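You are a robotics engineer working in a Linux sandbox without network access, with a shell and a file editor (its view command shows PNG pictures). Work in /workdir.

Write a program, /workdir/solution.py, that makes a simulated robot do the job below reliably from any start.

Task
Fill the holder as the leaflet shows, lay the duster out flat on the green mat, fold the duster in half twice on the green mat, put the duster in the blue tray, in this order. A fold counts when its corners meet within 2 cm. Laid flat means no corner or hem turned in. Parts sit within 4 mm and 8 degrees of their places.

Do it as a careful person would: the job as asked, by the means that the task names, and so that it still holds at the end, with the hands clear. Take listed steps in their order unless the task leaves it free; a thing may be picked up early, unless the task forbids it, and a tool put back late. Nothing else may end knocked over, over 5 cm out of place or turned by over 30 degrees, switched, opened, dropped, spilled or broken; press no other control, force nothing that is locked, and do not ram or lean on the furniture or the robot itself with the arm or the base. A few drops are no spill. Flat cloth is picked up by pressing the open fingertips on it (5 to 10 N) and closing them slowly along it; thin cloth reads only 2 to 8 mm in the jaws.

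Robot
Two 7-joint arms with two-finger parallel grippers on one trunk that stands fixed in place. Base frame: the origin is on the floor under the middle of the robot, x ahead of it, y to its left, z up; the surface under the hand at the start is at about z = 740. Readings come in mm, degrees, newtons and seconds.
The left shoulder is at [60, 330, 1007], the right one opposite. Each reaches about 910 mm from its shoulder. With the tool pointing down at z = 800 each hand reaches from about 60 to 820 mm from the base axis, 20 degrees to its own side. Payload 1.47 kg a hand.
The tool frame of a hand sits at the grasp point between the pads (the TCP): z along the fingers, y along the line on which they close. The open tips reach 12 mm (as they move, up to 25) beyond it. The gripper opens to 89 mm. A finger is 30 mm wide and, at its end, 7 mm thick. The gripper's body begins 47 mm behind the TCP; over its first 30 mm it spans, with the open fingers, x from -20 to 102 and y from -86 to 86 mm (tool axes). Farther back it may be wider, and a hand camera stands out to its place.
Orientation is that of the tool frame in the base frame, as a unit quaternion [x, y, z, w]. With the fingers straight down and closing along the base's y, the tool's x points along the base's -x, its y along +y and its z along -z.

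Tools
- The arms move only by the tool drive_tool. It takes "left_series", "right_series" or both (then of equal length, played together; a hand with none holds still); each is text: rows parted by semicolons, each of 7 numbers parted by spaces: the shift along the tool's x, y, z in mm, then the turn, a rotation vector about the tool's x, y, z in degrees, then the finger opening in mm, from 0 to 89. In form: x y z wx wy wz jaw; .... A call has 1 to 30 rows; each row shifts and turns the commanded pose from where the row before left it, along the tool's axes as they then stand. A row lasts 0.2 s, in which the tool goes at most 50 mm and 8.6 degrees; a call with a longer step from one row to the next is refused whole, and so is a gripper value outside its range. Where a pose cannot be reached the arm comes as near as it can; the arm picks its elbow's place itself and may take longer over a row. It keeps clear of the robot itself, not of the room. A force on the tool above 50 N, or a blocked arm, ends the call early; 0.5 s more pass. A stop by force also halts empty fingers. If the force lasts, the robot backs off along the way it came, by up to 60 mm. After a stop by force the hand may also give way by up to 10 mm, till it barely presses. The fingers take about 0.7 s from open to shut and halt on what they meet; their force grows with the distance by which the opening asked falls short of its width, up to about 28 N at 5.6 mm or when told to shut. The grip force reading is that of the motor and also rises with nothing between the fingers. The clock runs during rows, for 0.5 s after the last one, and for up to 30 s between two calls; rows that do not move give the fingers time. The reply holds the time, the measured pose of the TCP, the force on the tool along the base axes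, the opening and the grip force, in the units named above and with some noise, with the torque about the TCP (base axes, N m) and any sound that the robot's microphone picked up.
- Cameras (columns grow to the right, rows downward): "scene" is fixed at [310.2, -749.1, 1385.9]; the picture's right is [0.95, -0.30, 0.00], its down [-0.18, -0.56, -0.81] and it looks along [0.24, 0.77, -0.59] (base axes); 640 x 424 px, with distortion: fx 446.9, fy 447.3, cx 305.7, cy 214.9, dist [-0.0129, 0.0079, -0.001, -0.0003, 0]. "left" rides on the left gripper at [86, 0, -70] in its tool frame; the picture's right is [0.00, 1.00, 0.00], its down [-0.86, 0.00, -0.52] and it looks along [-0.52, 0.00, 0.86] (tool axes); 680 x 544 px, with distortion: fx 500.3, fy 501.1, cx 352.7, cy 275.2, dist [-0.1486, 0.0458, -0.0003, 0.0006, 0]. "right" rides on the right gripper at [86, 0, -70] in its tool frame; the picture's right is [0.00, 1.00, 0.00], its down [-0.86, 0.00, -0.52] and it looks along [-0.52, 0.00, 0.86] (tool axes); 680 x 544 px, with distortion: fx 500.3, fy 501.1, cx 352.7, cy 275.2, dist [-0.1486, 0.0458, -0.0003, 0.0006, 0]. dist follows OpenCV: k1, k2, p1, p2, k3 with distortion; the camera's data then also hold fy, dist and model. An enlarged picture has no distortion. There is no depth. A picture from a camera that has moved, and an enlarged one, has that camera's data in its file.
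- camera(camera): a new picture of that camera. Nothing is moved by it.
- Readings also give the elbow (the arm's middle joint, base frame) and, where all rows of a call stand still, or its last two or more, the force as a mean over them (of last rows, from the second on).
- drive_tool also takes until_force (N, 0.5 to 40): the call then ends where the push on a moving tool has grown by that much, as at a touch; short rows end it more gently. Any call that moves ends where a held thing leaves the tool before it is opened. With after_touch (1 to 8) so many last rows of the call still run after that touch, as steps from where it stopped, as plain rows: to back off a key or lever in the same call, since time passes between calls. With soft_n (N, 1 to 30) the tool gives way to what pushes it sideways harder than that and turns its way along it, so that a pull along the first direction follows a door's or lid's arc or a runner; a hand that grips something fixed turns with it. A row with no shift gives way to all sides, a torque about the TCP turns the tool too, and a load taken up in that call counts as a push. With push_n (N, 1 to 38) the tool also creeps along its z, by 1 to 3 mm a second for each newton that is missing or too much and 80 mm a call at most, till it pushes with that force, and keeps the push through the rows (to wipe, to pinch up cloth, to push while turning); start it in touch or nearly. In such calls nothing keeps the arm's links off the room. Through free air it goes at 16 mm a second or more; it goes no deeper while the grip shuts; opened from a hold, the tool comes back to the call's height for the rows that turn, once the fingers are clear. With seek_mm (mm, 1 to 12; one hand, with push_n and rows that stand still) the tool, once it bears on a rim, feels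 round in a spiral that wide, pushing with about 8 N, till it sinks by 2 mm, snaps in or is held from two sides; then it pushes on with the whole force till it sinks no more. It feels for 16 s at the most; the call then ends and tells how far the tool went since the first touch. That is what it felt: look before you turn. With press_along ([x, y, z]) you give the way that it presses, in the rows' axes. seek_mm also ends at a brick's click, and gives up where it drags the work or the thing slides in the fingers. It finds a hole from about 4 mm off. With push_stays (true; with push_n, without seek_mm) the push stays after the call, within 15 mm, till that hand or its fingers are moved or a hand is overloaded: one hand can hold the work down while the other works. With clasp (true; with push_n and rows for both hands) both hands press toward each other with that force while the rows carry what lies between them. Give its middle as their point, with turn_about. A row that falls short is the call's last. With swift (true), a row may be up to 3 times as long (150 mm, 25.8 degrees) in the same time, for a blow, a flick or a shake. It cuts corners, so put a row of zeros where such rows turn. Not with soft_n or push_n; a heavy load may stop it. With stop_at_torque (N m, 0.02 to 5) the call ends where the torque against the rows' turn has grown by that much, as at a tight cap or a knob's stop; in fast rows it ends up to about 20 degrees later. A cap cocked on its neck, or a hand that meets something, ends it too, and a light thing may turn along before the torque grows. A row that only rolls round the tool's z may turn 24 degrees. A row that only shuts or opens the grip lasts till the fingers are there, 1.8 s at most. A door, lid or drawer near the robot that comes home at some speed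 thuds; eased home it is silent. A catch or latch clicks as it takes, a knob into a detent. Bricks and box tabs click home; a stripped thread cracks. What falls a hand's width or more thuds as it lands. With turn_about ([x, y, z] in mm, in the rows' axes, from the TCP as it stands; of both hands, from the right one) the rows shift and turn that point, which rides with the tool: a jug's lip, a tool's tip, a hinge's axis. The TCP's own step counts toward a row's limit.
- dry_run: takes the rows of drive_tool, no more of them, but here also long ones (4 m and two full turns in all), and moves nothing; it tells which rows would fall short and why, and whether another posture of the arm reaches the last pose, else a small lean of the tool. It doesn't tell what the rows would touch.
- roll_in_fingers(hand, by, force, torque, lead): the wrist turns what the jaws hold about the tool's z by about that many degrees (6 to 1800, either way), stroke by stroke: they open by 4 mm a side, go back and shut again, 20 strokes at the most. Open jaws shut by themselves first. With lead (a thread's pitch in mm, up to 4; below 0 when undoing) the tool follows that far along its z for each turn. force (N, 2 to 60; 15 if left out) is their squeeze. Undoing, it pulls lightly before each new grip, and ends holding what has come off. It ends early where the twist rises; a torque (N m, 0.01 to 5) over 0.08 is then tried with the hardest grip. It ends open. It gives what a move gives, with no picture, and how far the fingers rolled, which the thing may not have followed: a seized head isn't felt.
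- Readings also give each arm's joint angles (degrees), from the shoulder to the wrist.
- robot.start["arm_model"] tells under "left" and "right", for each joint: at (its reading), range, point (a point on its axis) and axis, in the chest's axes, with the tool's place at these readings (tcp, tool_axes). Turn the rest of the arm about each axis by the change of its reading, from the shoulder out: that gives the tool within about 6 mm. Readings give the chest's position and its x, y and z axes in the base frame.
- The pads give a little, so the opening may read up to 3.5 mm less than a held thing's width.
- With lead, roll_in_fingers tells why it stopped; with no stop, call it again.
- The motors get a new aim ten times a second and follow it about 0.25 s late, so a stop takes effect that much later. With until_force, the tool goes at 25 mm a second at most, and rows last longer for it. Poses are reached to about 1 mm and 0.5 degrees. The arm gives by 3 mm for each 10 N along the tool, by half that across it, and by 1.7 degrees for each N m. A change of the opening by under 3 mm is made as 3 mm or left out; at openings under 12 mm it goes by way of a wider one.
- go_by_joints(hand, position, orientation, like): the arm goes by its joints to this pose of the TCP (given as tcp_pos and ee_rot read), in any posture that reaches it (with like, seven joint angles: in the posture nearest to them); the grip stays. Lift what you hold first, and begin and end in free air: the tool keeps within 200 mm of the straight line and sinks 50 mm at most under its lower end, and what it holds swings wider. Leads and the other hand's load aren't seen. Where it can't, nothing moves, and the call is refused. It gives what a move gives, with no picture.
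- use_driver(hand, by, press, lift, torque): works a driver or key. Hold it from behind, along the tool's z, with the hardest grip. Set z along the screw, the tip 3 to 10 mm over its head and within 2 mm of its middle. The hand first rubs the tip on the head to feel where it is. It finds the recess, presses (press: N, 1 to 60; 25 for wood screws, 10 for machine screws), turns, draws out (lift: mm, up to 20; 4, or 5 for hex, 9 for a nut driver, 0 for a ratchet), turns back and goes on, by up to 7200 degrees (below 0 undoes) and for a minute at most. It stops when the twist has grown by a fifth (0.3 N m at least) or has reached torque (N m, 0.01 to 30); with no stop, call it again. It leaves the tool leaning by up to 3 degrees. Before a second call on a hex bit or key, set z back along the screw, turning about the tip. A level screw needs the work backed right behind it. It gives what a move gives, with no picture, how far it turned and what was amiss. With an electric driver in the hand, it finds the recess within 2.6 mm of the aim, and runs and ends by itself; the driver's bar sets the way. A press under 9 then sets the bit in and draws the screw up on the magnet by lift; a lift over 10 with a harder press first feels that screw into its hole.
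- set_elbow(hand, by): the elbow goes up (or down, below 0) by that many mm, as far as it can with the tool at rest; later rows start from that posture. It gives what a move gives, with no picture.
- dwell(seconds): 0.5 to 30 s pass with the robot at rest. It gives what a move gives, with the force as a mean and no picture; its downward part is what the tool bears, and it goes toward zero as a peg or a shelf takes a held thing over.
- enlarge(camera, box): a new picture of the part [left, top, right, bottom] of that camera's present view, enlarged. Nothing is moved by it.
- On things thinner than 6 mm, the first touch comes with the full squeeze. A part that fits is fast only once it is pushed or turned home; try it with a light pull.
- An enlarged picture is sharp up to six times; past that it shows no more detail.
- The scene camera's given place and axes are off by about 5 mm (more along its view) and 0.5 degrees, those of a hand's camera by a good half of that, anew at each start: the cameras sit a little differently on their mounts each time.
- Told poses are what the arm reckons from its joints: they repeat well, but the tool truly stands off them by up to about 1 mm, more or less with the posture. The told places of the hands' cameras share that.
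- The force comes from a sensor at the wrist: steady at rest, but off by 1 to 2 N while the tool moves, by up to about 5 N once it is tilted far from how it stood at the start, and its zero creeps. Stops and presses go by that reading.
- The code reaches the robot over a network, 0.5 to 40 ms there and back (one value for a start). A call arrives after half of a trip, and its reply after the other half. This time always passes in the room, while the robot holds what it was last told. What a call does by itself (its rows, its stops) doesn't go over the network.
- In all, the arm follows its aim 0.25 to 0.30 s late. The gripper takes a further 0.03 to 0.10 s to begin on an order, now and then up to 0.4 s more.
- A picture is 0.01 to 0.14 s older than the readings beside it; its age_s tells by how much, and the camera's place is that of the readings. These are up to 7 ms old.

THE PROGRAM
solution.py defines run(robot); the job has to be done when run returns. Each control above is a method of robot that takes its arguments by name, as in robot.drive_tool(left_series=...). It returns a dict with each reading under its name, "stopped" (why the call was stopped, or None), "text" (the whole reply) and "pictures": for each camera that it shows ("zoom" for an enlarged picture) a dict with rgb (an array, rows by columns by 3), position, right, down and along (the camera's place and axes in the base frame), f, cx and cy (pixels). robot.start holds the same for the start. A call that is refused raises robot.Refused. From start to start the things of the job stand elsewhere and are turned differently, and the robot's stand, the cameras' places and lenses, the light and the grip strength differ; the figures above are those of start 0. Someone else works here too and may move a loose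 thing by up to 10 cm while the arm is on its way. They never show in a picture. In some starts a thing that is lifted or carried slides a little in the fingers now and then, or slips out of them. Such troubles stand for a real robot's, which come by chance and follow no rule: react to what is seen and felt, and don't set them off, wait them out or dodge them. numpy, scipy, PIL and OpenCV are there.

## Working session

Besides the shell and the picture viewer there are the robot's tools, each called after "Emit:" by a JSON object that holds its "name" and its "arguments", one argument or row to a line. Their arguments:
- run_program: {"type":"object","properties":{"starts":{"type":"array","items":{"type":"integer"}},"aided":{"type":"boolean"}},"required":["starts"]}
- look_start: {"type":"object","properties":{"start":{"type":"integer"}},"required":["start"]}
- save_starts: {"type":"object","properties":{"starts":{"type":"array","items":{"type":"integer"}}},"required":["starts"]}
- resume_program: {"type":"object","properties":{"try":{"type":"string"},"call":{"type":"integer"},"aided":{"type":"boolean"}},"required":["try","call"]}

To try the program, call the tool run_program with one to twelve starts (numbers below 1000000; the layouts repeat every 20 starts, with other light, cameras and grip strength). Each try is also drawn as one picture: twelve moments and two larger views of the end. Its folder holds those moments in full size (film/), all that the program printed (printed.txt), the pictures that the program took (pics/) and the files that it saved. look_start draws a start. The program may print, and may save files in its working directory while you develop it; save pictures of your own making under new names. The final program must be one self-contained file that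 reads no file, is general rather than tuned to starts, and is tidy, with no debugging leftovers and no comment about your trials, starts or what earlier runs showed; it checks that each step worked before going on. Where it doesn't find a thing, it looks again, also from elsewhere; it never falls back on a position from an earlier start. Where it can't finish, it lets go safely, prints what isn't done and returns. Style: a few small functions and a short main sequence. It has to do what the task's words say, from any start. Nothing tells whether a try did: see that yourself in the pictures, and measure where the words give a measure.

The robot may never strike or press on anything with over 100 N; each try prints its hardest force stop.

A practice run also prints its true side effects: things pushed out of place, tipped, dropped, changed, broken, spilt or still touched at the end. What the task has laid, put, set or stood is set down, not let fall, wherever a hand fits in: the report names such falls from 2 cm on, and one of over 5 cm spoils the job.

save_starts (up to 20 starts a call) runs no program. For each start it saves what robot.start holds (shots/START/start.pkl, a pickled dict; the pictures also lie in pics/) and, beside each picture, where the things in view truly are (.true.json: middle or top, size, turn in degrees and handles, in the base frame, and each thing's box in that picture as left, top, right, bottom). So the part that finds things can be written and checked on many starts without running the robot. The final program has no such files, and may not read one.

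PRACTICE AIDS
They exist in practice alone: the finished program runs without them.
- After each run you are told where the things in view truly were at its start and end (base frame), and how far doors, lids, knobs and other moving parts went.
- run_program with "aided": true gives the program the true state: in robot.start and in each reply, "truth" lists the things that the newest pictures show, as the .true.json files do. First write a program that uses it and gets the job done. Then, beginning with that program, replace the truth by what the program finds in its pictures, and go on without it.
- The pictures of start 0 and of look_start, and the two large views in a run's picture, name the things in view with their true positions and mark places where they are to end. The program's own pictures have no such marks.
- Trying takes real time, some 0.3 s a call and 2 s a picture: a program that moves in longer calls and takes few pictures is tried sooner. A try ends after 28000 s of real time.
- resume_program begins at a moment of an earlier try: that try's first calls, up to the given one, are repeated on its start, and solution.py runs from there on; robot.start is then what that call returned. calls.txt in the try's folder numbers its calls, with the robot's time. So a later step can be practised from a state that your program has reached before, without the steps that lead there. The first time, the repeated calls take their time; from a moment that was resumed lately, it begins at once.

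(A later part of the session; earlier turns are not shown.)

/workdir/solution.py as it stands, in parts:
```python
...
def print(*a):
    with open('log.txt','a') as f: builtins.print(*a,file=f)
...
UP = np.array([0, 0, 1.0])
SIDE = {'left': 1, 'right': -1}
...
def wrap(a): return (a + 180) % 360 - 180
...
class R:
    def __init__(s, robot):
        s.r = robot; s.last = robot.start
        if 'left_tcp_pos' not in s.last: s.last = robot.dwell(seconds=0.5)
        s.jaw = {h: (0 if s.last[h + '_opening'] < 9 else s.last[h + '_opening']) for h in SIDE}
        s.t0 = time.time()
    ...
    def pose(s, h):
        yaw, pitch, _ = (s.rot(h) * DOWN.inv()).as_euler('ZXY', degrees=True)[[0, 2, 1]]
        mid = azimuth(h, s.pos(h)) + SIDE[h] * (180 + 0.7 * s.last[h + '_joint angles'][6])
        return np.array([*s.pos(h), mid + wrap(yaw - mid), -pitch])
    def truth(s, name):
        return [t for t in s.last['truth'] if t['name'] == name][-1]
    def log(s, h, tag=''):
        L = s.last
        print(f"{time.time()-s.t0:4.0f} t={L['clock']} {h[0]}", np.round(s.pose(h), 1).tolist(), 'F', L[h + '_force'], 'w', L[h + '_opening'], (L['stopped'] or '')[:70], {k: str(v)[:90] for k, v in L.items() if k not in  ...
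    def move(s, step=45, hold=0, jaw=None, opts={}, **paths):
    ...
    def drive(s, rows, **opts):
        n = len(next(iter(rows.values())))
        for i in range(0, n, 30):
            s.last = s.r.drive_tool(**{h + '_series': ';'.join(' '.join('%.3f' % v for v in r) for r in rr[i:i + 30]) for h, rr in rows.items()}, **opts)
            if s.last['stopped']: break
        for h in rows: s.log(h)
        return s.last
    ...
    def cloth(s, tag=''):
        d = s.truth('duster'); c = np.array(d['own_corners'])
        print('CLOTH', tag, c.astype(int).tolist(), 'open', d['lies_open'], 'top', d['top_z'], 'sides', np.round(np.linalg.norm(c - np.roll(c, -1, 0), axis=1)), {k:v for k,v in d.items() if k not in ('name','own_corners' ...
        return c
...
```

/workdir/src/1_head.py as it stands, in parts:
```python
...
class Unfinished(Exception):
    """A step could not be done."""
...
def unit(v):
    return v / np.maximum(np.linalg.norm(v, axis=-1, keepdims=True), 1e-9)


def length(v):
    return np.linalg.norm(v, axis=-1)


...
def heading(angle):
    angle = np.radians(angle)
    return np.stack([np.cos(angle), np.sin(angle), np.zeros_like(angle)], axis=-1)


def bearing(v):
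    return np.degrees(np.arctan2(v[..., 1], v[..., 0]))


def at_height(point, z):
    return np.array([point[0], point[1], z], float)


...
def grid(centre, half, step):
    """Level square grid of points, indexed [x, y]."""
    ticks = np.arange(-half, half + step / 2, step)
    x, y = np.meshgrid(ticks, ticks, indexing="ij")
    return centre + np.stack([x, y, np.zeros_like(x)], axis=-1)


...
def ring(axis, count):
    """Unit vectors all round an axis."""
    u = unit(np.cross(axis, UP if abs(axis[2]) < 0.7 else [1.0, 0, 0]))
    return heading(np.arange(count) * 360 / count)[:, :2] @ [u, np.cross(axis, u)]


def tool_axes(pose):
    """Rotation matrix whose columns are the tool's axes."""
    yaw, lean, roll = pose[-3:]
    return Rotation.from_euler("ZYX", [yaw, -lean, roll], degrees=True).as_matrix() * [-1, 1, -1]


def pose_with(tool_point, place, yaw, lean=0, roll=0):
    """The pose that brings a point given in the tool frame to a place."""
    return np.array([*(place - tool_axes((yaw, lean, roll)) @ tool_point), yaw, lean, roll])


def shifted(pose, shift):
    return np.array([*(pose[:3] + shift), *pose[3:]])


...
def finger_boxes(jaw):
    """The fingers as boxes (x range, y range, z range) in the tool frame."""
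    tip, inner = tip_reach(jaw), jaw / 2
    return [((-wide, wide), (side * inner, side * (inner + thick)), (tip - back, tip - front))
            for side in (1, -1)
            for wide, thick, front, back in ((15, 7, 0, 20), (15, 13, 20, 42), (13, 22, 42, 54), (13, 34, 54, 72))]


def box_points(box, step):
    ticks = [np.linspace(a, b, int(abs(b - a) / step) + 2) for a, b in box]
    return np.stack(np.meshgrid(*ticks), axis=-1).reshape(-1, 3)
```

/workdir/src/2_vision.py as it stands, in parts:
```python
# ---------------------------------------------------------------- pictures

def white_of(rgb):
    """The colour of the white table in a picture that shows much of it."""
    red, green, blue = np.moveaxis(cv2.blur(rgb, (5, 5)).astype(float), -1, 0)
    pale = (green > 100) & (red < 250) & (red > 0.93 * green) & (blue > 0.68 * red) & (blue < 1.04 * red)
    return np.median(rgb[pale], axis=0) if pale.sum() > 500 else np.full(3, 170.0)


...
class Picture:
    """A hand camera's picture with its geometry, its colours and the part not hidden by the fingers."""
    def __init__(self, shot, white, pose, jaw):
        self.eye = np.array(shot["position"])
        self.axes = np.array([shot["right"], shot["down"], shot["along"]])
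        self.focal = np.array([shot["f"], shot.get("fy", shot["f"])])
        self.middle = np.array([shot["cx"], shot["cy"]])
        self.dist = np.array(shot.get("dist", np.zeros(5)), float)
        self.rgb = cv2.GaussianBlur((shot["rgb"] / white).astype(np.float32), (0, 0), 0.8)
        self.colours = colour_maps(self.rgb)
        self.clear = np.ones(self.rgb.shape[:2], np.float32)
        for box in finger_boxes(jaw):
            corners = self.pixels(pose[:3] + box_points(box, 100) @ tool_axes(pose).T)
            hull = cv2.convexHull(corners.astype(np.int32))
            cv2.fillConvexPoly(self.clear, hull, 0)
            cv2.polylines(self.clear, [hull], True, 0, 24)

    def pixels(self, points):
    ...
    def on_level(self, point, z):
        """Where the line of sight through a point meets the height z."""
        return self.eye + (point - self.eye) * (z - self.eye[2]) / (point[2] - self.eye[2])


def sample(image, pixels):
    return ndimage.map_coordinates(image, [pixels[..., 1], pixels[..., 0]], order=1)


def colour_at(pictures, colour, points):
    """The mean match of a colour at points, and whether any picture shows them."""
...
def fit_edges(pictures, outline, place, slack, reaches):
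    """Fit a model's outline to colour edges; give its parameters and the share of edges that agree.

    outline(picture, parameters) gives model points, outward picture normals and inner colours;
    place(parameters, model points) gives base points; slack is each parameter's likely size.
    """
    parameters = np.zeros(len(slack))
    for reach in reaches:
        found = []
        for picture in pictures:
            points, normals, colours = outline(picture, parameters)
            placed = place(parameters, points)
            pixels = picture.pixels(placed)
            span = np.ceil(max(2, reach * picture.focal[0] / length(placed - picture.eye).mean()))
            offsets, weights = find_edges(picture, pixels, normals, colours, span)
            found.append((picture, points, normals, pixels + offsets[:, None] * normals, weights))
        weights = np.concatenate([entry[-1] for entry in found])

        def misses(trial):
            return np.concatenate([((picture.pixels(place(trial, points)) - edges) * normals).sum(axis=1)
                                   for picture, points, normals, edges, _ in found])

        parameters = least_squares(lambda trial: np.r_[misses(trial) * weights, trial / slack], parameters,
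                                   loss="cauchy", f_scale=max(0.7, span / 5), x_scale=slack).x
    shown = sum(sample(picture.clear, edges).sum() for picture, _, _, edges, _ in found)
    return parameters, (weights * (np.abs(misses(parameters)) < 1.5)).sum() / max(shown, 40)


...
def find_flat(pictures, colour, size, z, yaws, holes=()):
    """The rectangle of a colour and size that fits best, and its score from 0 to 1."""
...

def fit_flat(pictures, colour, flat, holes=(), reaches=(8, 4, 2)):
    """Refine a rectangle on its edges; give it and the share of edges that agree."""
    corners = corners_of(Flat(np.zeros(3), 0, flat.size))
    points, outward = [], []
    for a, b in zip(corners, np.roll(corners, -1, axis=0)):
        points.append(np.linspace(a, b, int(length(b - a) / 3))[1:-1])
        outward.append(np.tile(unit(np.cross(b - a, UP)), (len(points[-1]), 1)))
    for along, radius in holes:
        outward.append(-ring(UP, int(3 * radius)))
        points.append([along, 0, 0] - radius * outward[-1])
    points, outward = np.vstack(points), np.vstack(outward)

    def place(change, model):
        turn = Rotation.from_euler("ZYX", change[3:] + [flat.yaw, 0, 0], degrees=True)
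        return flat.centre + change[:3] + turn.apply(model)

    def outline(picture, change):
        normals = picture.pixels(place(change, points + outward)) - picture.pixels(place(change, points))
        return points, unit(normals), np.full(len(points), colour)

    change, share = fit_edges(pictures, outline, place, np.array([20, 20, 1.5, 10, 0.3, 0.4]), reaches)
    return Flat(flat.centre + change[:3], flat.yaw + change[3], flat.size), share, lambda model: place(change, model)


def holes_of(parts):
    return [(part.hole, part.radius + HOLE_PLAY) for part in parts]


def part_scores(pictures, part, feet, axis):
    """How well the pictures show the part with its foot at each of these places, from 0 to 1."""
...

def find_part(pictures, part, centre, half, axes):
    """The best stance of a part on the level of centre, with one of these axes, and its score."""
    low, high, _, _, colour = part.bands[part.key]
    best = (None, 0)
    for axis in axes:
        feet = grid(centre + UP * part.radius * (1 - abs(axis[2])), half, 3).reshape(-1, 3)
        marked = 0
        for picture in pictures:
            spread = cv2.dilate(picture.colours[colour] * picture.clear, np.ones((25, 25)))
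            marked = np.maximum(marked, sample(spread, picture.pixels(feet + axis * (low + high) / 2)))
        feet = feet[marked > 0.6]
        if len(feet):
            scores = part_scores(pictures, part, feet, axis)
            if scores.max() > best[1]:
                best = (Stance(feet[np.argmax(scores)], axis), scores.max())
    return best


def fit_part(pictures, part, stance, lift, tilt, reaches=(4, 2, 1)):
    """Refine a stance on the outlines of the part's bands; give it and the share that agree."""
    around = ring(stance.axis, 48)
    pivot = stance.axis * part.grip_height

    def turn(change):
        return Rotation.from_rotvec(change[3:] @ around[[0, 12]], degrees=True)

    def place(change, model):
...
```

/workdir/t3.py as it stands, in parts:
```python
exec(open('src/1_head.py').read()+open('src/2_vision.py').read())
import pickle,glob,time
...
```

```bash
cd /workdir/src && python3 - <<'EOF'
s=open('2_vision.py').read()
a=s.index("        parameters = least_squares(lambda"); b=s.index("    shown = sum(")
s=s[:a]+'''        def residuals(trial):
            tolerance = max(0.7, span / 5)
            miss = misses(trial) / tolerance
            return np.r_[weights * tolerance * np.sign(miss) * np.sqrt(np.log1p(miss ** 2)), trial / slack]

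        parameters = least_squares(residuals, parameters, x_scale=slack, max_nfev=15).x
'''+s[b:]
s=s.replace('''def fit_flat(pictures, colour, flat, holes=(), reaches=(8, 4, 2)):
    """Refine a rectangle on its edges; give it and the share of edges that agree."""''','''def fit_flat(pictures, colour, flat, holes=(), lift=0.2, reaches=(8, 4, 2)):
    """Refine a rectangle on its edges; give it and the share of edges that agree."""''')
s=s.replace('''        turn = Rotation.from_euler("ZYX", change[3:] + [flat.yaw, 0, 0], degrees=True)
''','''        turn = Rotation.from_euler("z", flat.yaw + change[3], degrees=True)
''')
s=s.replace("np.array([20, 20, 1.5, 10, 0.3, 0.4])","np.array([20, 20, lift, 10])").replace(", share, lambda model: place(change, model)",", share")
a=s.index("def find_part("); b=s.index("def fit_part(")
s=s[:a]+s[b:]+'''def find_part(pictures, part, spots, axes):
    """The stance that fits best with the part's middle over one of these spots, and its score."""
    low, high, _, _, colour = part.bands[part.key]
    spreads = [cv2.dilate(picture.colours[colour] * picture.clear, np.ones((25, 25))) for picture in pictures]
    leads = []
    for axis in axes:
        feet = spots + UP * rest_height(part, axis) - axis * part.height / 2
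        marked = [sample(spread, picture.pixels(feet + axis * (low + high) / 2))
                  for spread, picture in zip(spreads, pictures)]
        feet = feet[np.max(marked, axis=0) > 0.6]
        scores = part_scores(pictures, part, feet, axis) if len(feet) else np.zeros(1)
        for _ in range(3):
            if scores.max() > 0.35:
                leads.append((scores.max(), Stance(feet[np.argmax(scores)], axis)))
                scores[length(feet - leads[-1][1].foot) < 20] = 0
    best = (None, 0)
    for score, stance in sorted(leads, key=lambda lead: -lead[0])[:5]:
        stance, share = fit_part(pictures, part, stance, 0.2, 0.3 if abs(stance.axis[2]) > 0.7 else 5)
        if score * np.sqrt(share) > best[1]:
            best = (stance, score * np.sqrt(share))
    return best


def rest_height(part, axis):
    """How high the middle of a part is over the surface that it rests on."""
    return abs(axis[2]) * part.height / 2 + length(axis[:2]) * part.radius


'''
open('2_vision.py','w').write(s)
EOF
cat > 3_arms.py <<'EOF'
# ---------------------------------------------------------------- the arms

def shoulder(hand):
    return np.array([60.0, 330.0 * SIDE[hand], 1007.0])


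def other(hand):
    return "left" if hand == "right" else "right"


def easy_yaw(hand, place):
    """The yaw at which the wrist is in the middle of its range."""
    return bearing(place[:3] - shoulder(hand)) + 180 * SIDE[hand]


def strain(hand, pose):
    """How awkward a pose is for an arm; over 100 it is out of reach."""
    along = tool_axes(pose)[:, 2]
    span = pose[:3] - 247 * along - shoulder(hand)
    stretch = np.hypot(span @ along, length(np.cross(span, along)) - 76)
    twist = abs(wrap(pose[3] - easy_yaw(hand, pose[:3] - 247 * along)))
    return (max(0, stretch - 560) / 5 + 100 * (stretch > 635) + max(0, 300 - stretch) / 2
            + twist / 15 + 10 * max(0, twist - 150))


def clearance(pose, jaw, obstacles):
    """The gap between the gripper and a cloud of points."""
    knuckles = 68 + jaw / 5
    boxes = np.array(finger_boxes(jaw) + [
        ((-11, 11), (-knuckles, knuckles), (-80, -38)), ((-24, 24), (-64, 64), (-80, -47)),
        ((-38, 38), (-60, 60), (-250, -80)), ((68, 106), (-22, 22), (-110, -58)), ((-70, 0), (-21, 21), (-150, -88))])
    local = (obstacles[length(obstacles - pose[:3]) < 200] - pose[:3]) @ tool_axes(pose)
    over = np.abs(local[:, None] - boxes.mean(axis=2)) - np.ptp(boxes, axis=2) / 2
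    return (length(np.maximum(over, 0)) + np.minimum(over.max(axis=2), 0)).min(initial=100)


def crowding(pose, jaw, obstacles):
    """A cost for coming near things; over 100 the gripper would touch them."""
    gap = clearance(pose, jaw, obstacles)
    return max(0, 20 - gap) + 10 * max(0, 8 - gap)


def view_pose(hand, eye, yaw=180):
    """A pose within reach from which the camera looks down from eye, or from near it at the same spot."""
    back = unit(at_height(shoulder(hand), eye[2]) - eye)
    for retreat in range(0, 400, 20):
        slant = np.degrees(np.arctan2(retreat * back @ heading(yaw), eye[2] - TABLE_Z))
        pose = pose_with(CAMERA, eye + retreat * back, yaw, PLUMB_LEAN - slant)
        if strain(hand, pose) < 100:
            break
    return pose


class Arms:
    """Moves the two hands through poses and takes their pictures."""

    def __init__(self, robot):
        self.robot = robot
        self.state = robot.dwell(seconds=0.5)
        self.jaws = dict.fromkeys(SIDE, OPEN)
        self.white = {}

    def pose(self, hand):
        place = np.array(self.state[hand + "_tcp_pos"])
        axes = Rotation.from_quat(self.state[hand + "_ee_rot"]).as_matrix()
        yaw, pitch, roll = Rotation.from_matrix(axes * [-1, 1, -1]).as_euler("ZYX", degrees=True)
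        about = easy_yaw(hand, place) + SIDE[hand] * self.state[hand + "_joint angles"][6]
        return np.array([*place, about + wrap(yaw - about), -pitch, roll])

    def opening(self, hand):
        return float(np.clip(self.state[hand + "_opening"], 0, OPEN))

    def force(self, hand):
        return np.array(self.state.get(hand + "_mean force", self.state[hand + "_force"]))

    def drive(self, rows, **options):
        """Play rows for one or both hands; tell whether they ran to their end."""
        count = len(next(iter(rows.values())))
        for part in np.array_split(np.arange(count), -(-count // 30)):
            series = {hand + "_series": ";".join(" ".join(f"{value:.3f}" for value in steps[k]) for k in part)
                      for hand, steps in rows.items()}
            self.state = self.robot.drive_tool(**series, **options)
            if self.state["stopped"]:
                return False
        return True

    def move(self, paths, speed=230, jaw=None, settle=0, **options):
        """Take each hand through its poses, in step with the other; tell whether they got there."""
        routes = {}
        for hand, path in paths.items():
            route = np.vstack([self.pose(hand), path])
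            for pose in route[1:]:
                pose[3] = easy_yaw(hand, pose) + wrap(pose[3] - easy_yaw(hand, pose))
            routes[hand] = route
            self.jaws[hand] = self.jaws[hand] if jaw is None else jaw
        legs = np.diff(list(routes.values()), axis=1)
        needed = np.maximum(length(legs[..., :3]) / (0.2 * speed),
                            np.minimum(np.abs(legs[..., 3:]).sum(axis=-1), 1.3 * length(legs[..., 3:])) / 8.4)
        times = np.r_[0, np.cumsum(needed.max(axis=0) + 1e-6)]
        ticks = np.linspace(0, times[-1], int(times[-1]) + 2)
        rows = {}
        for hand, route in routes.items():
            poses = np.stack([np.interp(ticks, times, column) for column in route.T], axis=1)
            poses = np.vstack([poses] + [poses[-1]] * settle)
            rows[hand] = [[*((b[:3] - a[:3]) @ tool_axes(a)),
                           *Rotation.from_matrix(tool_axes(a).T @ tool_axes(b)).as_rotvec(degrees=True),
                           self.jaws[hand]] for a, b in zip(poses, poses[1:])]
        return self.drive(rows, **options)

    def shift(self, hands, by, **options):
        return self.move({hand: shifted(self.pose(hand), by) for hand in hands}, **options)

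    def grip(self, hands, jaw, steps=1, **options):
        rows = {hand: [[0] * 6 + [width] for width in [*np.linspace(self.opening(hand), jaw, steps + 1)[1:], jaw]]
                for hand in hands}
        self.jaws.update(dict.fromkeys(hands, jaw))
        return self.drive(rows, **options)

    def press_down(self, hand, force, rows, **options):
        down = (-UP @ tool_axes(self.pose(hand))).tolist()
        return self.drive({hand: [[0] * 6 + [self.jaws[hand]]] * rows}, push_n=force, press_along=down, **options)

    def travel(self, poses, height=920, **options):
        """Go to poses by a way that stays over a height."""
        paths = {}
        for hand, goal in poses.items():
            ends = [self.pose(hand), goal]
            paths[hand] = [shifted(end, UP * max(0, height - end[2])) for end in ends] + [goal]
        return self.move(paths, **options)

    def travel_alone(self, hand, pose, **options):
        """Go to a pose while the other hand makes room."""
        return self.travel({hand: pose, other(hand): self.rest_pose(other(hand))}, **options)

    @staticmethod
    def rest_pose(hand):
        return np.array([430, 400 * SIDE[hand], 1060, 180, -15, 0], float)

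    def look(self, hand):
        shot = self.robot.camera(camera=hand)["pictures"][hand]
        if hand not in self.white:
            self.white[hand] = white_of(shot["rgb"])
        return Picture(shot, self.white[hand], self.pose(hand), self.opening(hand))

    def look_with_both(self, centre, height, apart=190, yaw=180):
        """Pictures from both hands, side by side over a place."""
        self.travel({hand: view_pose(hand, at_height(centre, TABLE_Z + height) + [0, side * apart, 0], side * yaw)
                     for hand, side in SIDE.items()}, jaw=OPEN, settle=1)
        return [self.look(hand) for hand in SIDE]


EOF
cat > 4_holder.py <<'EOF'
# ---------------------------------------------------------------- what is on the table

UPRIGHT = [UP]
FALLEN = [-UP, *heading(np.arange(0, 360, 12))]


class Table:
    """Where the rigid things were last seen."""

    def __init__(self):
        self.mat = self.tray = self.holder = None
        self.stances = {}
        self.seated = set()
        self.heap = np.zeros((0, 3))

    def hole(self, part):
        return self.holder.centre + part.hole * heading(self.holder.yaw)

    def stance(self, part):
        return Stance(self.hole(part) - HOLE_DEPTH * UP, UP) if part in self.seated else self.stances.get(part)

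    def spots(self, centre, half):
        """Places on the table round a centre."""
        spots = grid(at_height(centre, MAT_Z), half, 3).reshape(-1, 3)
        return spots[spots[:, 0] > self.mat.centre[0] - MAT_SIZE[0] / 2 - 25]

    def obstacles(self, but=None):
        """A cloud of points on the things that the hands must not touch."""
        clouds = [self.heap]
        for flat, depth in ((self.holder, 24), (self.tray, 16)):
            half = np.divide(flat.size, 2)
            block = box_points(((-half[0], half[0]), (-half[1], half[1]), (-depth, 2)), 8)
            walls = block[(np.abs(block[:, :2]) > half - 1).any(axis=1) | (flat is self.holder)]
            clouds.append(flat.centre + walls @ [heading(flat.yaw), heading(flat.yaw + 90), UP])
        for part in PARTS:
            stance = self.stance(part)
            if stance and part != but:
                clouds += [stance.foot + stance.axis * level + ring(stance.axis, 16) * radius
                           for low, high, wide, narrow, _ in part.bands
                           for level, radius in np.linspace((low, wide), (high, narrow), int((high - low) / 8) + 2)]
        return np.vstack(clouds)

    def see_holder(self, pictures):
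        holes = holes_of(set(PARTS) - self.seated)
        yaws = self.holder.yaw + np.arange(-72, 73, 4) if self.seated else np.arange(0, 360, 4)
        flat, score = find_flat(pictures, "wood", HOLDER_SIZE, HOLDER_Z, yaws, holes_of(PARTS))
        fits = [fit_flat(pictures, "wood", flat._replace(yaw=flat.yaw + flip), holes)
                for flip in ((0,) if self.seated else (0, 180))]
        flat, share = max(fits, key=lambda fit: fit[1])
        found = score > 0.35 and share > 0.2
        self.holder = flat if found else self.holder
        return found

    def see_square(self, pictures, colour, size, z):
        flat, score = find_flat(pictures, colour, size, z, np.arange(-45, 45, 3))
        return fit_flat(pictures, colour, flat)[0] if score > 0.55 else None

    def see_part(self, pictures, part, spots):
        stance, score = find_part(pictures, part, spots, UPRIGHT)
        if score < 0.6:
            stance, score = max((stance, score), find_part(pictures, part, spots, FALLEN), key=lambda fit: fit[1])
        self.stances[part] = stance if score > 0.38 else None
        return self.stances[part]

    def see_heap(self, pictures):
        points = grid(at_height(self.mat.centre, MAT_Z + 15), 540, 6)
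        match, _ = colour_at(pictures, "yellow", points)
        self.heap = points[ndimage.binary_opening(match > 0.6, iterations=3)] + 15 * UP


def survey(arms, table):
    """Find the mat, the tray, the holder and the loose parts, from as many places as it takes."""
    pictures = []
    if table.mat is None:
        for x in (520, 400, 640):
            pictures += arms.look_with_both(np.array([x, 0, 0]), 550)
            table.mat = table.see_square(pictures, "mat", MAT_SIZE, MAT_Z)
            if table.mat:
                break
        else:
            raise Unfinished("the green mat was not found")
    for ahead, height, apart in ((30, 470, 160), (130, 500, 200), (-40, 500, 260), (60, 550, 330)):
        pictures = pictures[-2:] + arms.look_with_both(table.mat.centre + [ahead, 0, 0], height, apart)
        table.tray = table.see_square(pictures, "blue", TRAY_SIZE, TABLE_Z + 20) or table.tray
        table.see_heap(pictures)
        missing = [part.name for part in PARTS if part not in table.seated
                   and not table.see_part(pictures, part, table.spots(table.mat.centre, 420))]
        missing += ["holder"] * (not table.see_holder(pictures)) + ["blue tray"] * (not table.tray)
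        if not missing:
            return
    raise Unfinished("not found: " + ", ".join(missing))


# ---------------------------------------------------------------- filling the holder

PAD = np.array([0.0, 0.0, 12.0])


def best_pose(hand, place, lean, jaw, obstacles, yaws=range(0, 360, 10)):
    """The cost and the pose of the best way to bring the pads to a place."""
    poses = [pose_with(PAD, place, yaw, lean) for yaw in yaws]
    costs = [max(strain(hand, pose), strain(hand, shifted(pose, 110 * UP))) for pose in poses]
    costs = [cost + (crowding(pose, jaw, obstacles) if cost < 100 else 200) for cost, pose in zip(costs, poses)]
    return min(costs), poses[np.argmin(costs)]


def plan_transfer(table, part, goal):
    """The cost, hand, opening, grasp pose and end pose of the best way to stand a part at goal."""
    stance, obstacles = table.stance(part), table.obstacles(but=part)
    plans = []
    for hand, lean, spare in product(SIDE, (-20, -30, -8), (22, 10)):
        jaw = 2 * part.radius + spare
        taking, grasp = best_pose(hand, stance.foot + stance.axis * part.grip_height, lean, jaw, obstacles)
        putting, end = best_pose(hand, goal + UP * part.grip_height, lean, 2 * part.radius + 8, obstacles)
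        plans.append((taking + putting + abs(lean + 20) - spare / 2, hand, jaw, grasp, end))
    return min(plans, key=lambda plan: plan[0])


def look_at_part(arms, table, part, hand, yaw):
    """Look closely at where a part was last seen; tell whether it is still about there."""
    before = table.stance(part)
    middle = before.foot + before.axis * part.height / 2
    eye = at_height(middle, 1030) - 45 * heading(yaw)
    arms.travel_alone(hand, view_pose(hand, eye, yaw), jaw=OPEN, settle=1)
    after = table.see_part([arms.look(hand)], part, table.spots(middle, 120))
    return bool(after) and length(after.foot - before.foot) < 20 and after.axis @ before.axis > 0.9


def holds(arms, hand, part):
    return abs(arms.opening(hand) - 2 * part.radius) < 4


def let_go(arms, hand, part):
    arms.grip([hand], 2 * part.radius + 8)
    arms.shift([hand], 70 * UP, speed=120)


def take(arms, hand, part, jaw, grasp, headroom):
    """Close the fingers on a part; tell whether they hold it."""
    arms.travel_alone(hand, shifted(grasp, headroom * UP), jaw=jaw, height=905)
    if arms.move({hand: grasp}, speed=40, until_force=4):
        arms.grip([hand], 2 * part.radius - 8, steps=2)
        if holds(arms, hand, part):
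            arms.jaws[hand] = 0
            return True
        arms.grip([hand], jaw)
    arms.shift([hand], 90 * UP, speed=120)
    return False


def see_held(arms, hand, part, held, picture, lift):
    """The stance in the tool frame of a held part, fitted from a guess, and how well it fits."""
    pose = arms.pose(hand)
    axes = tool_axes(pose)
    guess = Stance(pose[:3] + axes @ held.foot, axes @ held.axis)
    stance, share = fit_part([picture], part, guess, lift, 1.0, (5, 2.5, 1, 1))
    return Stance((stance.foot - pose[:3]) @ axes, stance.axis @ axes), share


def carrying_height(table, part, start, end):
    """The height at which a part's foot passes over all that is near its way."""
    obstacles = table.obstacles(but=part)
    gaps, _ = cKDTree(np.linspace(start[:2], end[:2], 60)).query(obstacles[:, :2])
    under_part = obstacles[gaps < part.radius + 30, 2].max(initial=MAT_Z)
    under_hand = obstacles[gaps < 130, 2].max(initial=MAT_Z) - part.grip_height
    return max(under_part, under_hand) + 20


def carry(arms, table, hand, part, end, clear):
    """Carry the held part to a given height over its end pose; tell whether it is still held."""
    start = arms.pose(hand)
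    height = carrying_height(table, part, start, end) + part.grip_height + PAD[2]
    return arms.travel({hand: shifted(end, clear * UP)}, height, speed=170, settle=1) and holds(arms, hand, part)


def set_down(arms, table, hand, part, end):
    if carry(arms, table, hand, part, end, 25):
        arms.move({hand: shifted(end, -12 * UP)}, speed=20, until_force=2.5)
    let_go(arms, hand, part)


def free_spot(table, part):
    """A place on the mat with room round it, which both hands reach."""
    spots = grid(table.mat.centre, 120, 15).reshape(-1, 3)
    room, _ = cKDTree(table.obstacles(but=part)[:, :2]).query(spots[:, :2])
    return at_height(spots[np.argmax(np.minimum(room, 120) - length(spots[:, :2] - [430, 0]) / 8)], MAT_Z)


def turn_up(arms, table, part):
    """Bring a fallen part one step nearer to standing: into free room, or a quarter turn up."""
    stance, obstacles, spot = table.stance(part), table.obstacles(but=part), free_spot(table, part)
    lying = abs(stance.axis[2]) < 0.7
    along = min(part.grip_height, part.height / 2 + 10) if lying else part.height / 2
    place, jaw = stance.foot + stance.axis * along, 2 * part.radius + 20
    yaws = [bearing(stance.axis)] if lying else range(0, 360, 10)
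    plans = []
    for hand in SIDE:
        raised = UP * max(0, 22 - part.radius)
        taking, grasp = best_pose(hand, place + raised, -50, jaw, obstacles, yaws)
        putting, end = best_pose(hand, spot + UP * (along if lying else part.radius), 40, jaw, obstacles)
        plans.append((taking + putting, hand, grasp, end))
        if lying:
            raised = UP * max(0, 16 - part.radius)
            for flip in (0, 180):
                taking, grasp = best_pose(hand, place + raised, 0, jaw, obstacles, [yaws[0] + flip])
                turns = easy_yaw(hand, spot) + flip + np.arange(-50, 51, 10)
                putting, end = best_pose(hand, spot + UP * part.radius + raised, 0, jaw, obstacles, turns)
                plans.append((taking + putting + 70, hand, grasp, end))
    cost, hand, grasp, end = min(plans, key=lambda plan: plan[0])
    if cost > 250:
        raise Unfinished(f"the {part.name} has fallen where it cannot be picked up")
    if look_at_part(arms, table, part, hand, easy_yaw(hand, place)):
        now = table.stance(part)
        grasp = shifted(grasp, at_height(now.foot + now.axis * along - place, 0))
        if take(arms, hand, part, jaw, grasp, 2 * part.radius + 15):
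            set_down(arms, table, hand, part, end)


def aim_at_hole(arms, table, hand, part):
    """Fit the holder in a close picture; give that picture and the part's hole, or None if it is gone."""
    picture = arms.look(hand)
    holes = holes_of(set(PARTS) - table.seated)
    flat, share = fit_flat([picture], "wood", table.holder, holes, 2.0, (7, 3, 1.2, 1.2))
    if share < 0.3 or abs(flat.centre[2] - HOLDER_Z) > 10:
        return picture, None
    hole = picture.on_level(flat.centre + part.hole * heading(flat.yaw), HOLDER_Z)
    table.holder = flat._replace(centre=hole - part.hole * heading(flat.yaw))
    return picture, hole


def insert(arms, table, hand, part, held, end):
    """Lower the held part into its hole, aiming by the hand's camera; tell whether it went home."""
    for attempt in range(4):
        for clear in (14, 3):
            picture, hole = aim_at_hole(arms, table, hand, part)
            if hole is None or not holds(arms, hand, part):
                return False
            now, share = see_held(arms, hand, part, held, picture, 0.5)
            if share > 0.4 and (attempt % 2 or length(now.foot - held.foot) > 2):
                held = now
            upright = np.degrees(np.arctan2(-held.axis[0], -held.axis[2]))
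            lean = upright if abs(upright - end[4]) > 2.5 else end[4]
            rim = pose_with(held.foot, hole, end[3], lean)
            arms.move({hand: shifted(rim, clear * UP)}, speed=25, settle=1, until_force=4)
        arms.move({hand: [shifted(rim, 1 * UP), shifted(rim, -26 * UP)]}, speed=15, until_force=3)
        if rim[2] - arms.pose(hand)[2] < 15:
            arms.press_down(hand, 4, 8)
        if rim[2] - arms.pose(hand)[2] < 6 and attempt >= 2:
            arms.press_down(hand, 5, 4, seek_mm=3)
        if rim[2] - arms.pose(hand)[2] > 9:
            return holds(arms, hand, part)
        arms.move({hand: shifted(rim, 22 * UP)}, speed=60, settle=1)
    return False


def look_at_holder(arms, table, hand):
    """Find the holder anew with one hand, which may be holding a part."""
    pictures = []
    for aside in (0, 90 * SIDE[hand]):
        eye = at_height(table.holder.centre, 1150) + [-50, aside, 0]
        arms.travel({hand: view_pose(hand, eye)}, height=960, speed=170, settle=1)
        pictures.append(arms.look(hand))
        if table.see_holder(pictures):
            return True
    return False


def seat(arms, table, part):
    """One go at standing an upright part in its hole."""
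    cost, hand, jaw, grasp, end = plan_transfer(table, part, table.hole(part) - HOLE_DEPTH * UP)
    direct = cost < 150
    if not direct:
        cost, hand, jaw, grasp, end = plan_transfer(table, part, free_spot(table, part))
    if not look_at_part(arms, table, part, hand, grasp[3]):
        return
    stance = table.stance(part)
    grasp = pose_with(PAD, stance.foot + stance.axis * part.grip_height, *grasp[3:])
    if not take(arms, hand, part, jaw, grasp, part.height - part.grip_height + 22):
        return
    axes = tool_axes(grasp)
    held = Stance((stance.foot - grasp[:3]) @ axes, stance.axis @ axes)
    held, _ = see_held(arms, hand, part, held, arms.look(hand), 0.2)
    for _ in range(2 if direct else 0):
        if carry(arms, table, hand, part, end, HOLE_DEPTH + 30) and insert(arms, table, hand, part, held, end):
            let_go(arms, hand, part)
            table.seated.add(part)
            return
        if not holds(arms, hand, part) or not look_at_holder(arms, table, hand):
            break
        place = table.hole(part) + UP * (part.grip_height - HOLE_DEPTH)
        cost, end = best_pose(hand, place, grasp[4], 2 * part.radius + 8, table.obstacles(but=part))
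        if cost > 150:
            break
    if holds(arms, hand, part):
        place = free_spot(table, part) + UP * part.grip_height
        set_down(arms, table, hand, part, best_pose(hand, place, grasp[4], jaw, table.obstacles(but=part))[1])


def check_holder(arms, table):
    """Look at the filled holder and keep as seated only the parts that are seen home in it."""
    pictures = arms.look_with_both(table.holder.centre - [90, 0, 0], 330, 130)
    table.see_holder(pictures)
    for part in list(table.seated):
        home, on_top = (find_part(pictures, part, grid(table.hole(part) - depth * UP, 6, 3).reshape(-1, 3), UPRIGHT)[1]
                        for depth in (HOLE_DEPTH, 0))
        if home < max(0.3, on_top):
            table.seated.remove(part)


def fill_holder(arms, table):
    """Stand the parts in their holes, in the leaflet's order."""
    survey(arms, table)
    for _ in range(25):
        part = next(part for part in PARTS if part not in table.seated)
        (seat if table.stance(part).axis[2] > 0.9 else turn_up)(arms, table, part)
        if len(table.seated) == len(PARTS):
            check_holder(arms, table)
            if len(table.seated) == len(PARTS):
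                return
            survey(arms, table)
        elif part not in table.seated:
            survey(arms, table)
    raise Unfinished("a part would not go into its hole")


EOF
cat > dev.py <<'EOF'

# ================================================================ DEV HOOKS
import pickle, time, builtins, functools
np.set_printoptions(suppress=True, linewidth=250, precision=1)
class Dev:
    t0 = time.time(); truth = {}; n = 0; clock = 0; calls = 0; arms = None
def fmt(v):
    if isinstance(v, Picture): return 'pic%d' % v.n
    if isinstance(v, Part): return v.name
    if isinstance(v, (float, np.floating)): return '%.2f' % v
    if isinstance(v, np.ndarray): return str(np.round(v, 2 if np.abs(v).max(initial=0) <= 1 else 1).tolist()).replace(' ', '') if v.size < 20 else 'arr%s' % (v.shape,)
    if isinstance(v, (tuple, list)): return '(' + ' '.join(fmt(x) for x in v[:8]) + ')'
    if isinstance(v, dict): return '{' + ' '.join(fmt(k) + ':' + fmt(x) for k, x in v.items()) + '}'
    return str(v) if isinstance(v, (str, int, bool, np.bool_, np.integer, type(None))) else '.'
def log(*a):
    with open('log.txt', 'a') as f: builtins.print('%4.0f %5.1f #%d' % (time.time() - Dev.t0, Dev.clock, Dev.calls), *[fmt(x) for x in a], file=f)
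class Spy:
    def __init__(s, r):
        s.r = r; s.start = r.start; s.Refused = r.Refused
        for t in r.start.get('truth', []): Dev.truth[t['name']] = t
    def __getattr__(s, name):
        def call(**kw):
            r = getattr(s.r, name)(**kw); Dev.calls += 1
            Dev.clock = r.get('clock', Dev.clock)
            for t in r.get('truth', []): Dev.truth[t['name']] = t
            if name == 'camera': Dev.shot = r['pictures'][kw['camera']]
            if name == 'drive_tool':
                extra = {k: str(v)[:110] for k, v in r.items() if k not in ('stopped', 'text', 'clock', 'truth', 'pictures') and not k.startswith(('stopped', 'left_', 'right_', 'chest', 'left joints', 'right joints'))}
                for h in SIDE:
                    if h + '_series' in kw:
                        y, p, ro = Rotation.from_matrix(Rotation.from_quat(r[h + '_ee_rot']).as_matrix() * [-1, 1, -1]).as_euler('ZYX', degrees=True)
                        log('  mv', h[0], np.array([*r[h + '_tcp_pos'], y, -p, ro]), 'F', np.array(r[h + '_force']), 'w', r[h + '_opening'], 'q', np.round(r[h + '_joint angles']).astype(int), *[k for k in kw if 'series' not in k])
                st = r['stopped'] or ''
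                if 'as much as was asked' in st: log('  mv touch')
                elif st: log('  STOP', st[:200])
                if extra: log('  NOTE', extra)
            return r
        return call
_look = Arms.look
def look(self, hand):
    p = _look(self, hand); Dev.n += 1; p.n = Dev.n
    shot = dict(Dev.shot); shot['rgb'] = cv2.imencode('.jpg', shot['rgb'][:, :, ::-1], [cv2.IMWRITE_JPEG_QUALITY, 97, cv2.IMWRITE_JPEG_SAMPLING_FACTOR, cv2.IMWRITE_JPEG_SAMPLING_FACTOR_444])[1]
    with open('pics.pkl', 'ab') as f: pickle.dump(dict(n=p.n, hand=hand, shot=shot, white=self.white[hand], pose=self.pose(hand), jaw=self.opening(hand), truth=dict(Dev.truth), clock=Dev.clock), f)
    return p
Arms.look = look
def trace(*names):
    for name in names:
        owner, _, attr = name.rpartition('.')
        f = getattr(globals()[owner], attr) if owner else globals().get(name)
        if f is None: continue
        def g(*a, _f=f, _n=attr, **k):
            r = _f(*a, **k); log(_n, *[x for x in a if not isinstance(x, (Arms, Table))], '->', r); return r
        if owner: setattr(globals()[owner], attr, g)
        else: globals()[name] = g
def snap(arms, centre, half=200):
    if not hasattr(Dev, 'sc'): Dev.sc = arms.robot.start.get('pictures', {}).get('scene') or arms.robot.camera(camera='scene')['pictures']['scene']
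    c = Dev.sc
    q = np.array([c['right'], c['down'], c['along']]) @ (np.array(centre) - c['position'])
    u, v, k = c['cx'] + c['f'] * q[0] / q[2], c['cy'] + c['f'] * q[1] / q[2], half * c['f'] / q[2]
    try: arms.robot.enlarge(camera='scene', box=[int(max(0, u - 1.5 * k)), int(max(0, v - k)), int(min(640, u + 1.5 * k)), int(min(424, v + k))])
    except arms.robot.Refused: pass
def true_cloth(tag=''):
    d = Dev.truth.get('duster')
    if not d: return
    c = np.array(d['own_corners'])
    log('TRUE', tag, c.astype(int), 'open', d['lies_open'], 'top', d['top_z'], 'sides', length(c - np.roll(c, -1, 0)).round().astype(int))
    return c
EOF
cat > x.py <<'EOF'
trace('find_part', 'fit_flat', 'plan_transfer', 'take', 'see_held', 'aim_at_hole', 'insert', 'seat', 'turn_up', 'check_holder', 'Table.see_holder')
def run(robot):
    arms = Arms(Spy(robot)); table = Table()
    fill_holder(arms, table)
    log('DONE')
EOF
cat > ../build.sh <<'EOF'
#!/bin/bash
cd /workdir; cat src/[1-9]_*.py src/dev.py src/${1:-x}.py > solution.py && python3 -c "import solution" && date
EOF
chmod +x ../build.sh; ../build.sh
```

```text
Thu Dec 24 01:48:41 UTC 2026
```

Emit:
{"name": "run_program", "arguments": {
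  "starts": [20,21,23,30,33,39],
  "aided": true
}}

```text
start 20: the program crashed; ended at 441 s after 206 calls; force stops 0; side effects: none; picture: runs/006_start20/film.png
truly, at the start (base frame, mm): wooden holder middle [735.0, 40.0, 755.0], turned -109.0 degrees; spray bottle middle [512.0, -22.0, 799.0], turned -138.0 degrees; glue stick middle [481.0, 135.0, 786.0], turned 9.0 degrees; grease pot middle [482.0, 75.0, 766.0], turned 149.0 degrees; oil bottle middle [607.0, -133.0, 791.0], turned 152.0 degrees; nozzle tube middle [577.0, 82.0, 774.0], turned 14.0 degrees; duster middle [468.0, 250.0, 759.0], its own corners [[576.0, 293.0, 756.0], [538.0, 220.0, 758.0], [364.0, 203.0, 741.0], [464.0, 319.0, 741.0]], 24% lying open; green mat top [547.0, 2.0, 742.0], turned -90.0 degrees; blue tray top [491.0, -302.0, 744.0], turned -92.0 degrees; blue tray middle [491.0, -302.0, 751.0], turned -92.0 degrees
truly, at the end (base frame, mm): wooden holder middle [736.0, 41.0, 755.0], turned -109.0 degrees; spray bottle middle [767.0, 128.0, 807.0], turned -120.0 degrees; glue stick middle [751.0, 84.0, 794.0], turned -1.0 degrees; grease pot middle [735.0, 38.0, 775.0], turned 147.0 degrees; oil bottle middle [720.0, -13.0, 800.0], turned -178.0 degrees; nozzle tube middle [698.0, -76.0, 774.0], turned 31.0 degrees; duster middle [468.0, 250.0, 759.0], its own corners [[576.0, 293.0, 756.0], [538.0, 220.0, 758.0], [364.0, 203.0, 741.0], [464.0, 319.0, 741.0]], 24% lying open; green mat top [547.0, 2.0, 742.0], turned -90.0 degrees; blue tray top [491.0, -302.0, 744.0], turned -92.0 degrees; blue tray middle [491.0, -302.0, 751.0], turned -92.0 degrees
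Traceback (most recent call last):
  File "solution.py", line 950, in run
    fill_holder(arms, table)
    ~~~~~~~~~~~^^^^^^^^^^^^^
  File "solution.py", line 877, in fill_holder
    raise Unfinished("a part would not go into its hole")
<run_path>.Unfinished: a part would not go into its hole

start 21: the program crashed; ended at 521 s after 259 calls; force stops 0; side effects: none; picture: runs/006_start21/film.png
truly, at the start (base frame, mm): wooden holder middle [645.0, -175.0, 755.0], turned -85.0 degrees; spray bottle middle [596.0, 41.0, 799.0], turned -158.0 degrees; glue stick middle [544.0, 161.0, 786.0], turned -54.0 degrees; grease pot middle [312.0, 103.0, 766.0], turned 0.0 degrees; oil bottle middle [466.0, 25.0, 791.0], turned -143.0 degrees; nozzle tube middle [498.0, -37.0, 774.0], turned -76.0 degrees; duster middle [441.0, 281.0, 758.0], its own corners [[535.0, 306.0, 741.0], [487.0, 243.0, 763.0], [343.0, 231.0, 741.0], [438.0, 368.0, 741.0]], 25% lying open; green mat top [447.0, 2.0, 742.0], turned -90.0 degrees; blue tray top [372.0, -184.0, 746.0], turned -180.0 degrees; blue tray middle [372.0, -184.0, 753.0], turned -180.0 degrees
truly, at the end (base frame, mm): wooden holder middle [653.0, -216.0, 753.0], turned -87.0 degrees; spray bottle middle [649.0, -123.0, 806.0], turned -173.0 degrees; glue stick middle [652.0, -169.0, 793.0], turned -6.0 degrees; grease pot middle [654.0, -219.0, 773.0], turned -11.0 degrees; oil bottle middle [657.0, -270.0, 798.0], turned -96.0 degrees; nozzle tube middle [658.0, -312.0, 781.0], turned -9.0 degrees; duster middle [441.0, 281.0, 758.0], its own corners [[535.0, 306.0, 741.0], [487.0, 243.0, 763.0], [343.0, 231.0, 741.0], [438.0, 368.0, 741.0]], 25% lying open; green mat top [447.0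, 2.0, 742.0], turned -90.0 degrees; blue tray top [372.0, -184.0, 746.0], turned -180.0 degrees
Traceback (most recent call last):
  File "solution.py", line 950, in run
    fill_holder(arms, table)
    ~~~~~~~~~~~^^^^^^^^^^^^^
  File "solution.py", line 874, in fill_holder
    survey(arms, table)
    ~~~~~~^^^^^^^^^^^^^
  File "solution.py", line 645, in survey
    raise Unfinished("not found: " + ", ".join(missing))
<run_path>.Unfinished: not found: oil bottle

start 23: the program crashed; ended at 807 s after 135 calls; force stops 0; side effects: none; picture: runs/006_start23/film.png
truly, at the start (base frame, mm): wooden holder middle [716.0, -7.0, 753.0], turned -84.0 degrees; spray bottle middle [468.0, 69.0, 799.0], turned -14.0 degrees; glue stick middle [553.0, -24.0, 786.0], turned -6.0 degrees; grease pot middle [505.0, -101.0, 766.0], turned -39.0 degrees; oil bottle middle [363.0, 134.0, 790.0], turned -144.0 degrees; nozzle tube middle [641.0, 97.0, 774.0], turned -147.0 degrees; duster middle [498.0, 218.0, 758.0], its own corners [[581.0, 281.0, 741.0], [567.0, 190.0, 757.0], [416.0, 181.0, 742.0], [417.0, 275.0, 745.0]], 25% lying open; green mat top [497.0, -48.0, 742.0], turned -90.0 degrees; blue tray top [574.0, -269.0, 745.0], turned -175.0 degrees; blue tray middle [574.0, -269.0, 752.0], turned -175.0 degrees
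truly, at the end (base frame, mm): wooden holder middle [716.0, -7.0, 753.0], turned -84.0 degrees; spray bottle middle [468.0, 69.0, 799.0], turned -14.0 degrees; glue stick middle [553.0, -24.0, 786.0], turned -6.0 degrees; grease pot middle [505.0, -101.0, 766.0], turned -39.0 degrees; oil bottle middle [363.0, 134.0, 790.0], turned -144.0 degrees; nozzle tube middle [641.0, 97.0, 774.0], turned -147.0 degrees; duster middle [498.0, 218.0, 758.0], its own corners [[581.0, 281.0, 741.0], [567.0, 190.0, 757.0], [416.0, 181.0, 742.0], [417.0, 275.0, 745.0]], 25% lying open; green mat top [497.0, -48.0, 742.0], turned -90.0 degrees; blue tray top [574.0, -269.0, 745.0], turned -175.0 degrees; blue tray middle [574.0, -269.0, 752.0], turned -175.0 degrees
Traceback (most recent call last):
  File "solution.py", line 950, in run
    fill_holder(arms, table)
    ~~~~~~~~~~~^^^^^^^^^^^^^
  File "solution.py", line 877, in fill_holder
    raise Unfinished("a part would not go into its hole")
<run_path>.Unfinished: a part would not go into its hole

start 30: the program ran to its end; ended at 332 s after 193 calls; force stops 0; side effects: none; picture: runs/006_start30/film.png
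truly, at the start (base frame, mm): wooden holder middle [657.0, 242.0, 755.0], turned 90.0 degrees; spray bottle middle [544.0, 29.0, 799.0], turned -5.0 degrees; glue stick middle [601.0, -8.0, 786.0], turned -28.0 degrees; grease pot middle [539.0, -52.0, 766.0], turned 179.0 degrees; oil bottle middle [701.0, -61.0, 791.0], turned 166.0 degrees; nozzle tube middle [586.0, 90.0, 774.0], turned -108.0 degrees; duster middle [490.0, 299.0, 756.0], its own corners [[583.0, 331.0, 741.0], [540.0, 268.0, 769.0], [398.0, 242.0, 741.0], [433.0, 376.0, 742.0]], 26% lying open; green mat top [547.0, 52.0, 742.0], turned -90.0 degrees; blue tray top [521.0, -259.0, 744.0], turned -94.0 degrees; teal t-shirt middle [604.0, -709.0, 775.0], its own corners (two of the hem, then the upper outer ends) [[523.0, -704.0, 742.0], [599.0, -686.0, 741.0], [620.0, -807.0, 741.0], [543.0, -636.0, 743.0]], the middle of its top edge [696.0, -761.0, 742.0], 17% lying open; blue tray middle [521.0, -259.0, 751.0], turned -94.0 degrees
truly, at the end (base frame, mm): wooden holder middle [657.0, 242.0, 755.0], turned 90.0 degrees; spray bottle middle [658.0, 150.0, 809.0], turned 5.0 degrees; glue stick middle [658.0, 194.0, 795.0], turned -88.0 degrees; grease pot middle [659.0, 244.0, 775.0], turned 168.0 degrees; oil bottle middle [658.0, 299.0, 799.0], turned -94.0 degrees; nozzle tube middle [658.0, 340.0, 781.0], turned -177.0 degrees; duster middle [490.0, 299.0, 756.0], its own corners [[583.0, 331.0, 741.0], [540.0, 268.0, 769.0], [398.0, 242.0, 741.0], [433.0, 376.0, 742.0]], 26% lying open; green mat top [547.0, 52.0, 742.0], turned -90.0 degrees; blue tray top [521.0, -259.0, 744.0], turned -94.0 degrees; blue tray middle [521.0, -259.0, 751.0], turned -94.0 degrees; leaflet middle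 [947.0, 80.0, 873.0], turned -92.0 degrees

start 33: the program crashed; ended at 501 s after 255 calls; force stops 0; side effects: none; picture: runs/006_start33/film.png
truly, at the start (base frame, mm): wooden holder middle [580.0, -41.0, 755.0], turned 47.0 degrees; spray bottle middle [363.0, -95.0, 799.0], turned 16.0 degrees; glue stick middle [439.0, 118.0, 786.0], turned -61.0 degrees; grease pot middle [511.0, 182.0, 766.0], turned -85.0 degrees; oil bottle middle [335.0, 90.0, 791.0], turned -101.0 degrees; nozzle tube middle [289.0, 94.0, 774.0], turned 67.0 degrees; duster middle [347.0, 359.0, 756.0], its own corners [[447.0, 404.0, 741.0], [406.0, 342.0, 767.0], [254.0, 318.0, 741.0], [267.0, 414.0, 753.0]], 24% lying open; green mat top [397.0, 52.0, 742.0], turned -90.0 degrees; blue tray top [347.0, -249.0, 744.0], turned -84.0 degrees; blue tray middle [347.0, -249.0, 751.0], turned -84.0 degrees; leaflet middle [814.0, 25.0, 873.0], turned -90.0 degrees
truly, at the end (base frame, mm): wooden holder middle [585.0, -42.0, 755.0], turned 50.0 degrees; spray bottle middle [528.0, -114.0, 809.0], turned 29.0 degrees; glue stick middle [556.0, -78.0, 795.0], turned -57.0 degrees; grease pot middle [586.0, -40.0, 775.0], turned -52.0 degrees; oil bottle middle [622.0, 1.0, 799.0], turned -71.0 degrees; nozzle tube middle [426.0, 6.0, 774.0], turned 53.0 degrees; duster middle [347.0, 359.0, 756.0], its own corners [[447.0, 404.0, 741.0], [406.0, 342.0, 767.0], [254.0, 318.0, 741.0], [267.0, 414.0, 753.0]], 24% lying open; green mat top [397.0, 52.0, 742.0], turned -90.0 degrees; blue tray top [347.0, -249.0, 744.0], turned -84.0 degrees; blue tray middle [347.0, -249.0, 751.0], turned -84.0 degrees
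Traceback (most recent call last):
  File "solution.py", line 950, in run
    fill_holder(arms, table)
    ~~~~~~~~~~~^^^^^^^^^^^^^
  File "solution.py", line 877, in fill_holder
    raise Unfinished("a part would not go into its hole")
<run_path>.Unfinished: a part would not go into its hole

start 39: the program crashed; ended at 421 s after 211 calls; force stops 0; side effects: none; picture: runs/006_start39/film.png
truly, at the start (base frame, mm): wooden holder middle [577.0, -65.0, 755.0], turned 78.0 degrees; spray bottle middle [378.0, -175.0, 799.0], turned 145.0 degrees; glue stick middle [481.0, 76.0, 786.0], turned 24.0 degrees; grease pot middle [350.0, -67.0, 766.0], turned -48.0 degrees; oil bottle middle [273.0, -108.0, 791.0], turned 117.0 degrees; nozzle tube middle [358.0, -2.0, 774.0], turned 55.0 degrees; duster middle [361.0, 246.0, 758.0], its own corners [[461.0, 301.0, 741.0], [434.0, 222.0, 751.0], [276.0, 210.0, 742.0], [282.0, 308.0, 753.0]], 25% lying open; green mat top [397.0, -48.0, 742.0], turned -90.0 degrees; blue tray top [409.0, -338.0, 744.0], turned -93.0 degrees; blue tray middle [409.0, -338.0, 751.0], turned -93.0 degrees; leaflet middle [765.0, 54.0, 873.0], turned -95.0 degrees
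truly, at the end (base frame, mm): wooden holder middle [577.0, -64.0, 755.0], turned 78.0 degrees; spray bottle middle [561.0, -155.0, 808.0], turned 167.0 degrees; glue stick middle [570.0, -110.0, 795.0], turned -35.0 degrees; grease pot middle [579.0, -63.0, 775.0], turned -26.0 degrees; oil bottle middle [591.0, -11.0, 799.0], turned 87.0 degrees; nozzle tube middle [601.0, 57.0, 771.0], turned 32.0 degrees; duster middle [361.0, 246.0, 758.0], its own corners [[461.0, 301.0, 741.0], [434.0, 222.0, 751.0], [276.0, 210.0, 742.0], [282.0, 308.0, 753.0]], 25% lying open; green mat top [397.0, -48.0, 742.0], turned -90.0 degrees; blue tray top [409.0, -338.0, 744.0], turned -93.0 degrees; blue tray middle [409.0, -338.0, 751.0], turned -93.0 degrees
Traceback (most recent call last):
  File "solution.py", line 950, in run
    fill_holder(arms, table)
    ~~~~~~~~~~~^^^^^^^^^^^^^
  File "solution.py", line 876, in fill_holder
    survey(arms, table)
    ~~~~~~^^^^^^^^^^^^^
  File "solution.py", line 645, in survey
    raise Unfinished("not found: " + ", ".join(missing))
<run_path>.Unfinished: not found: holder
```

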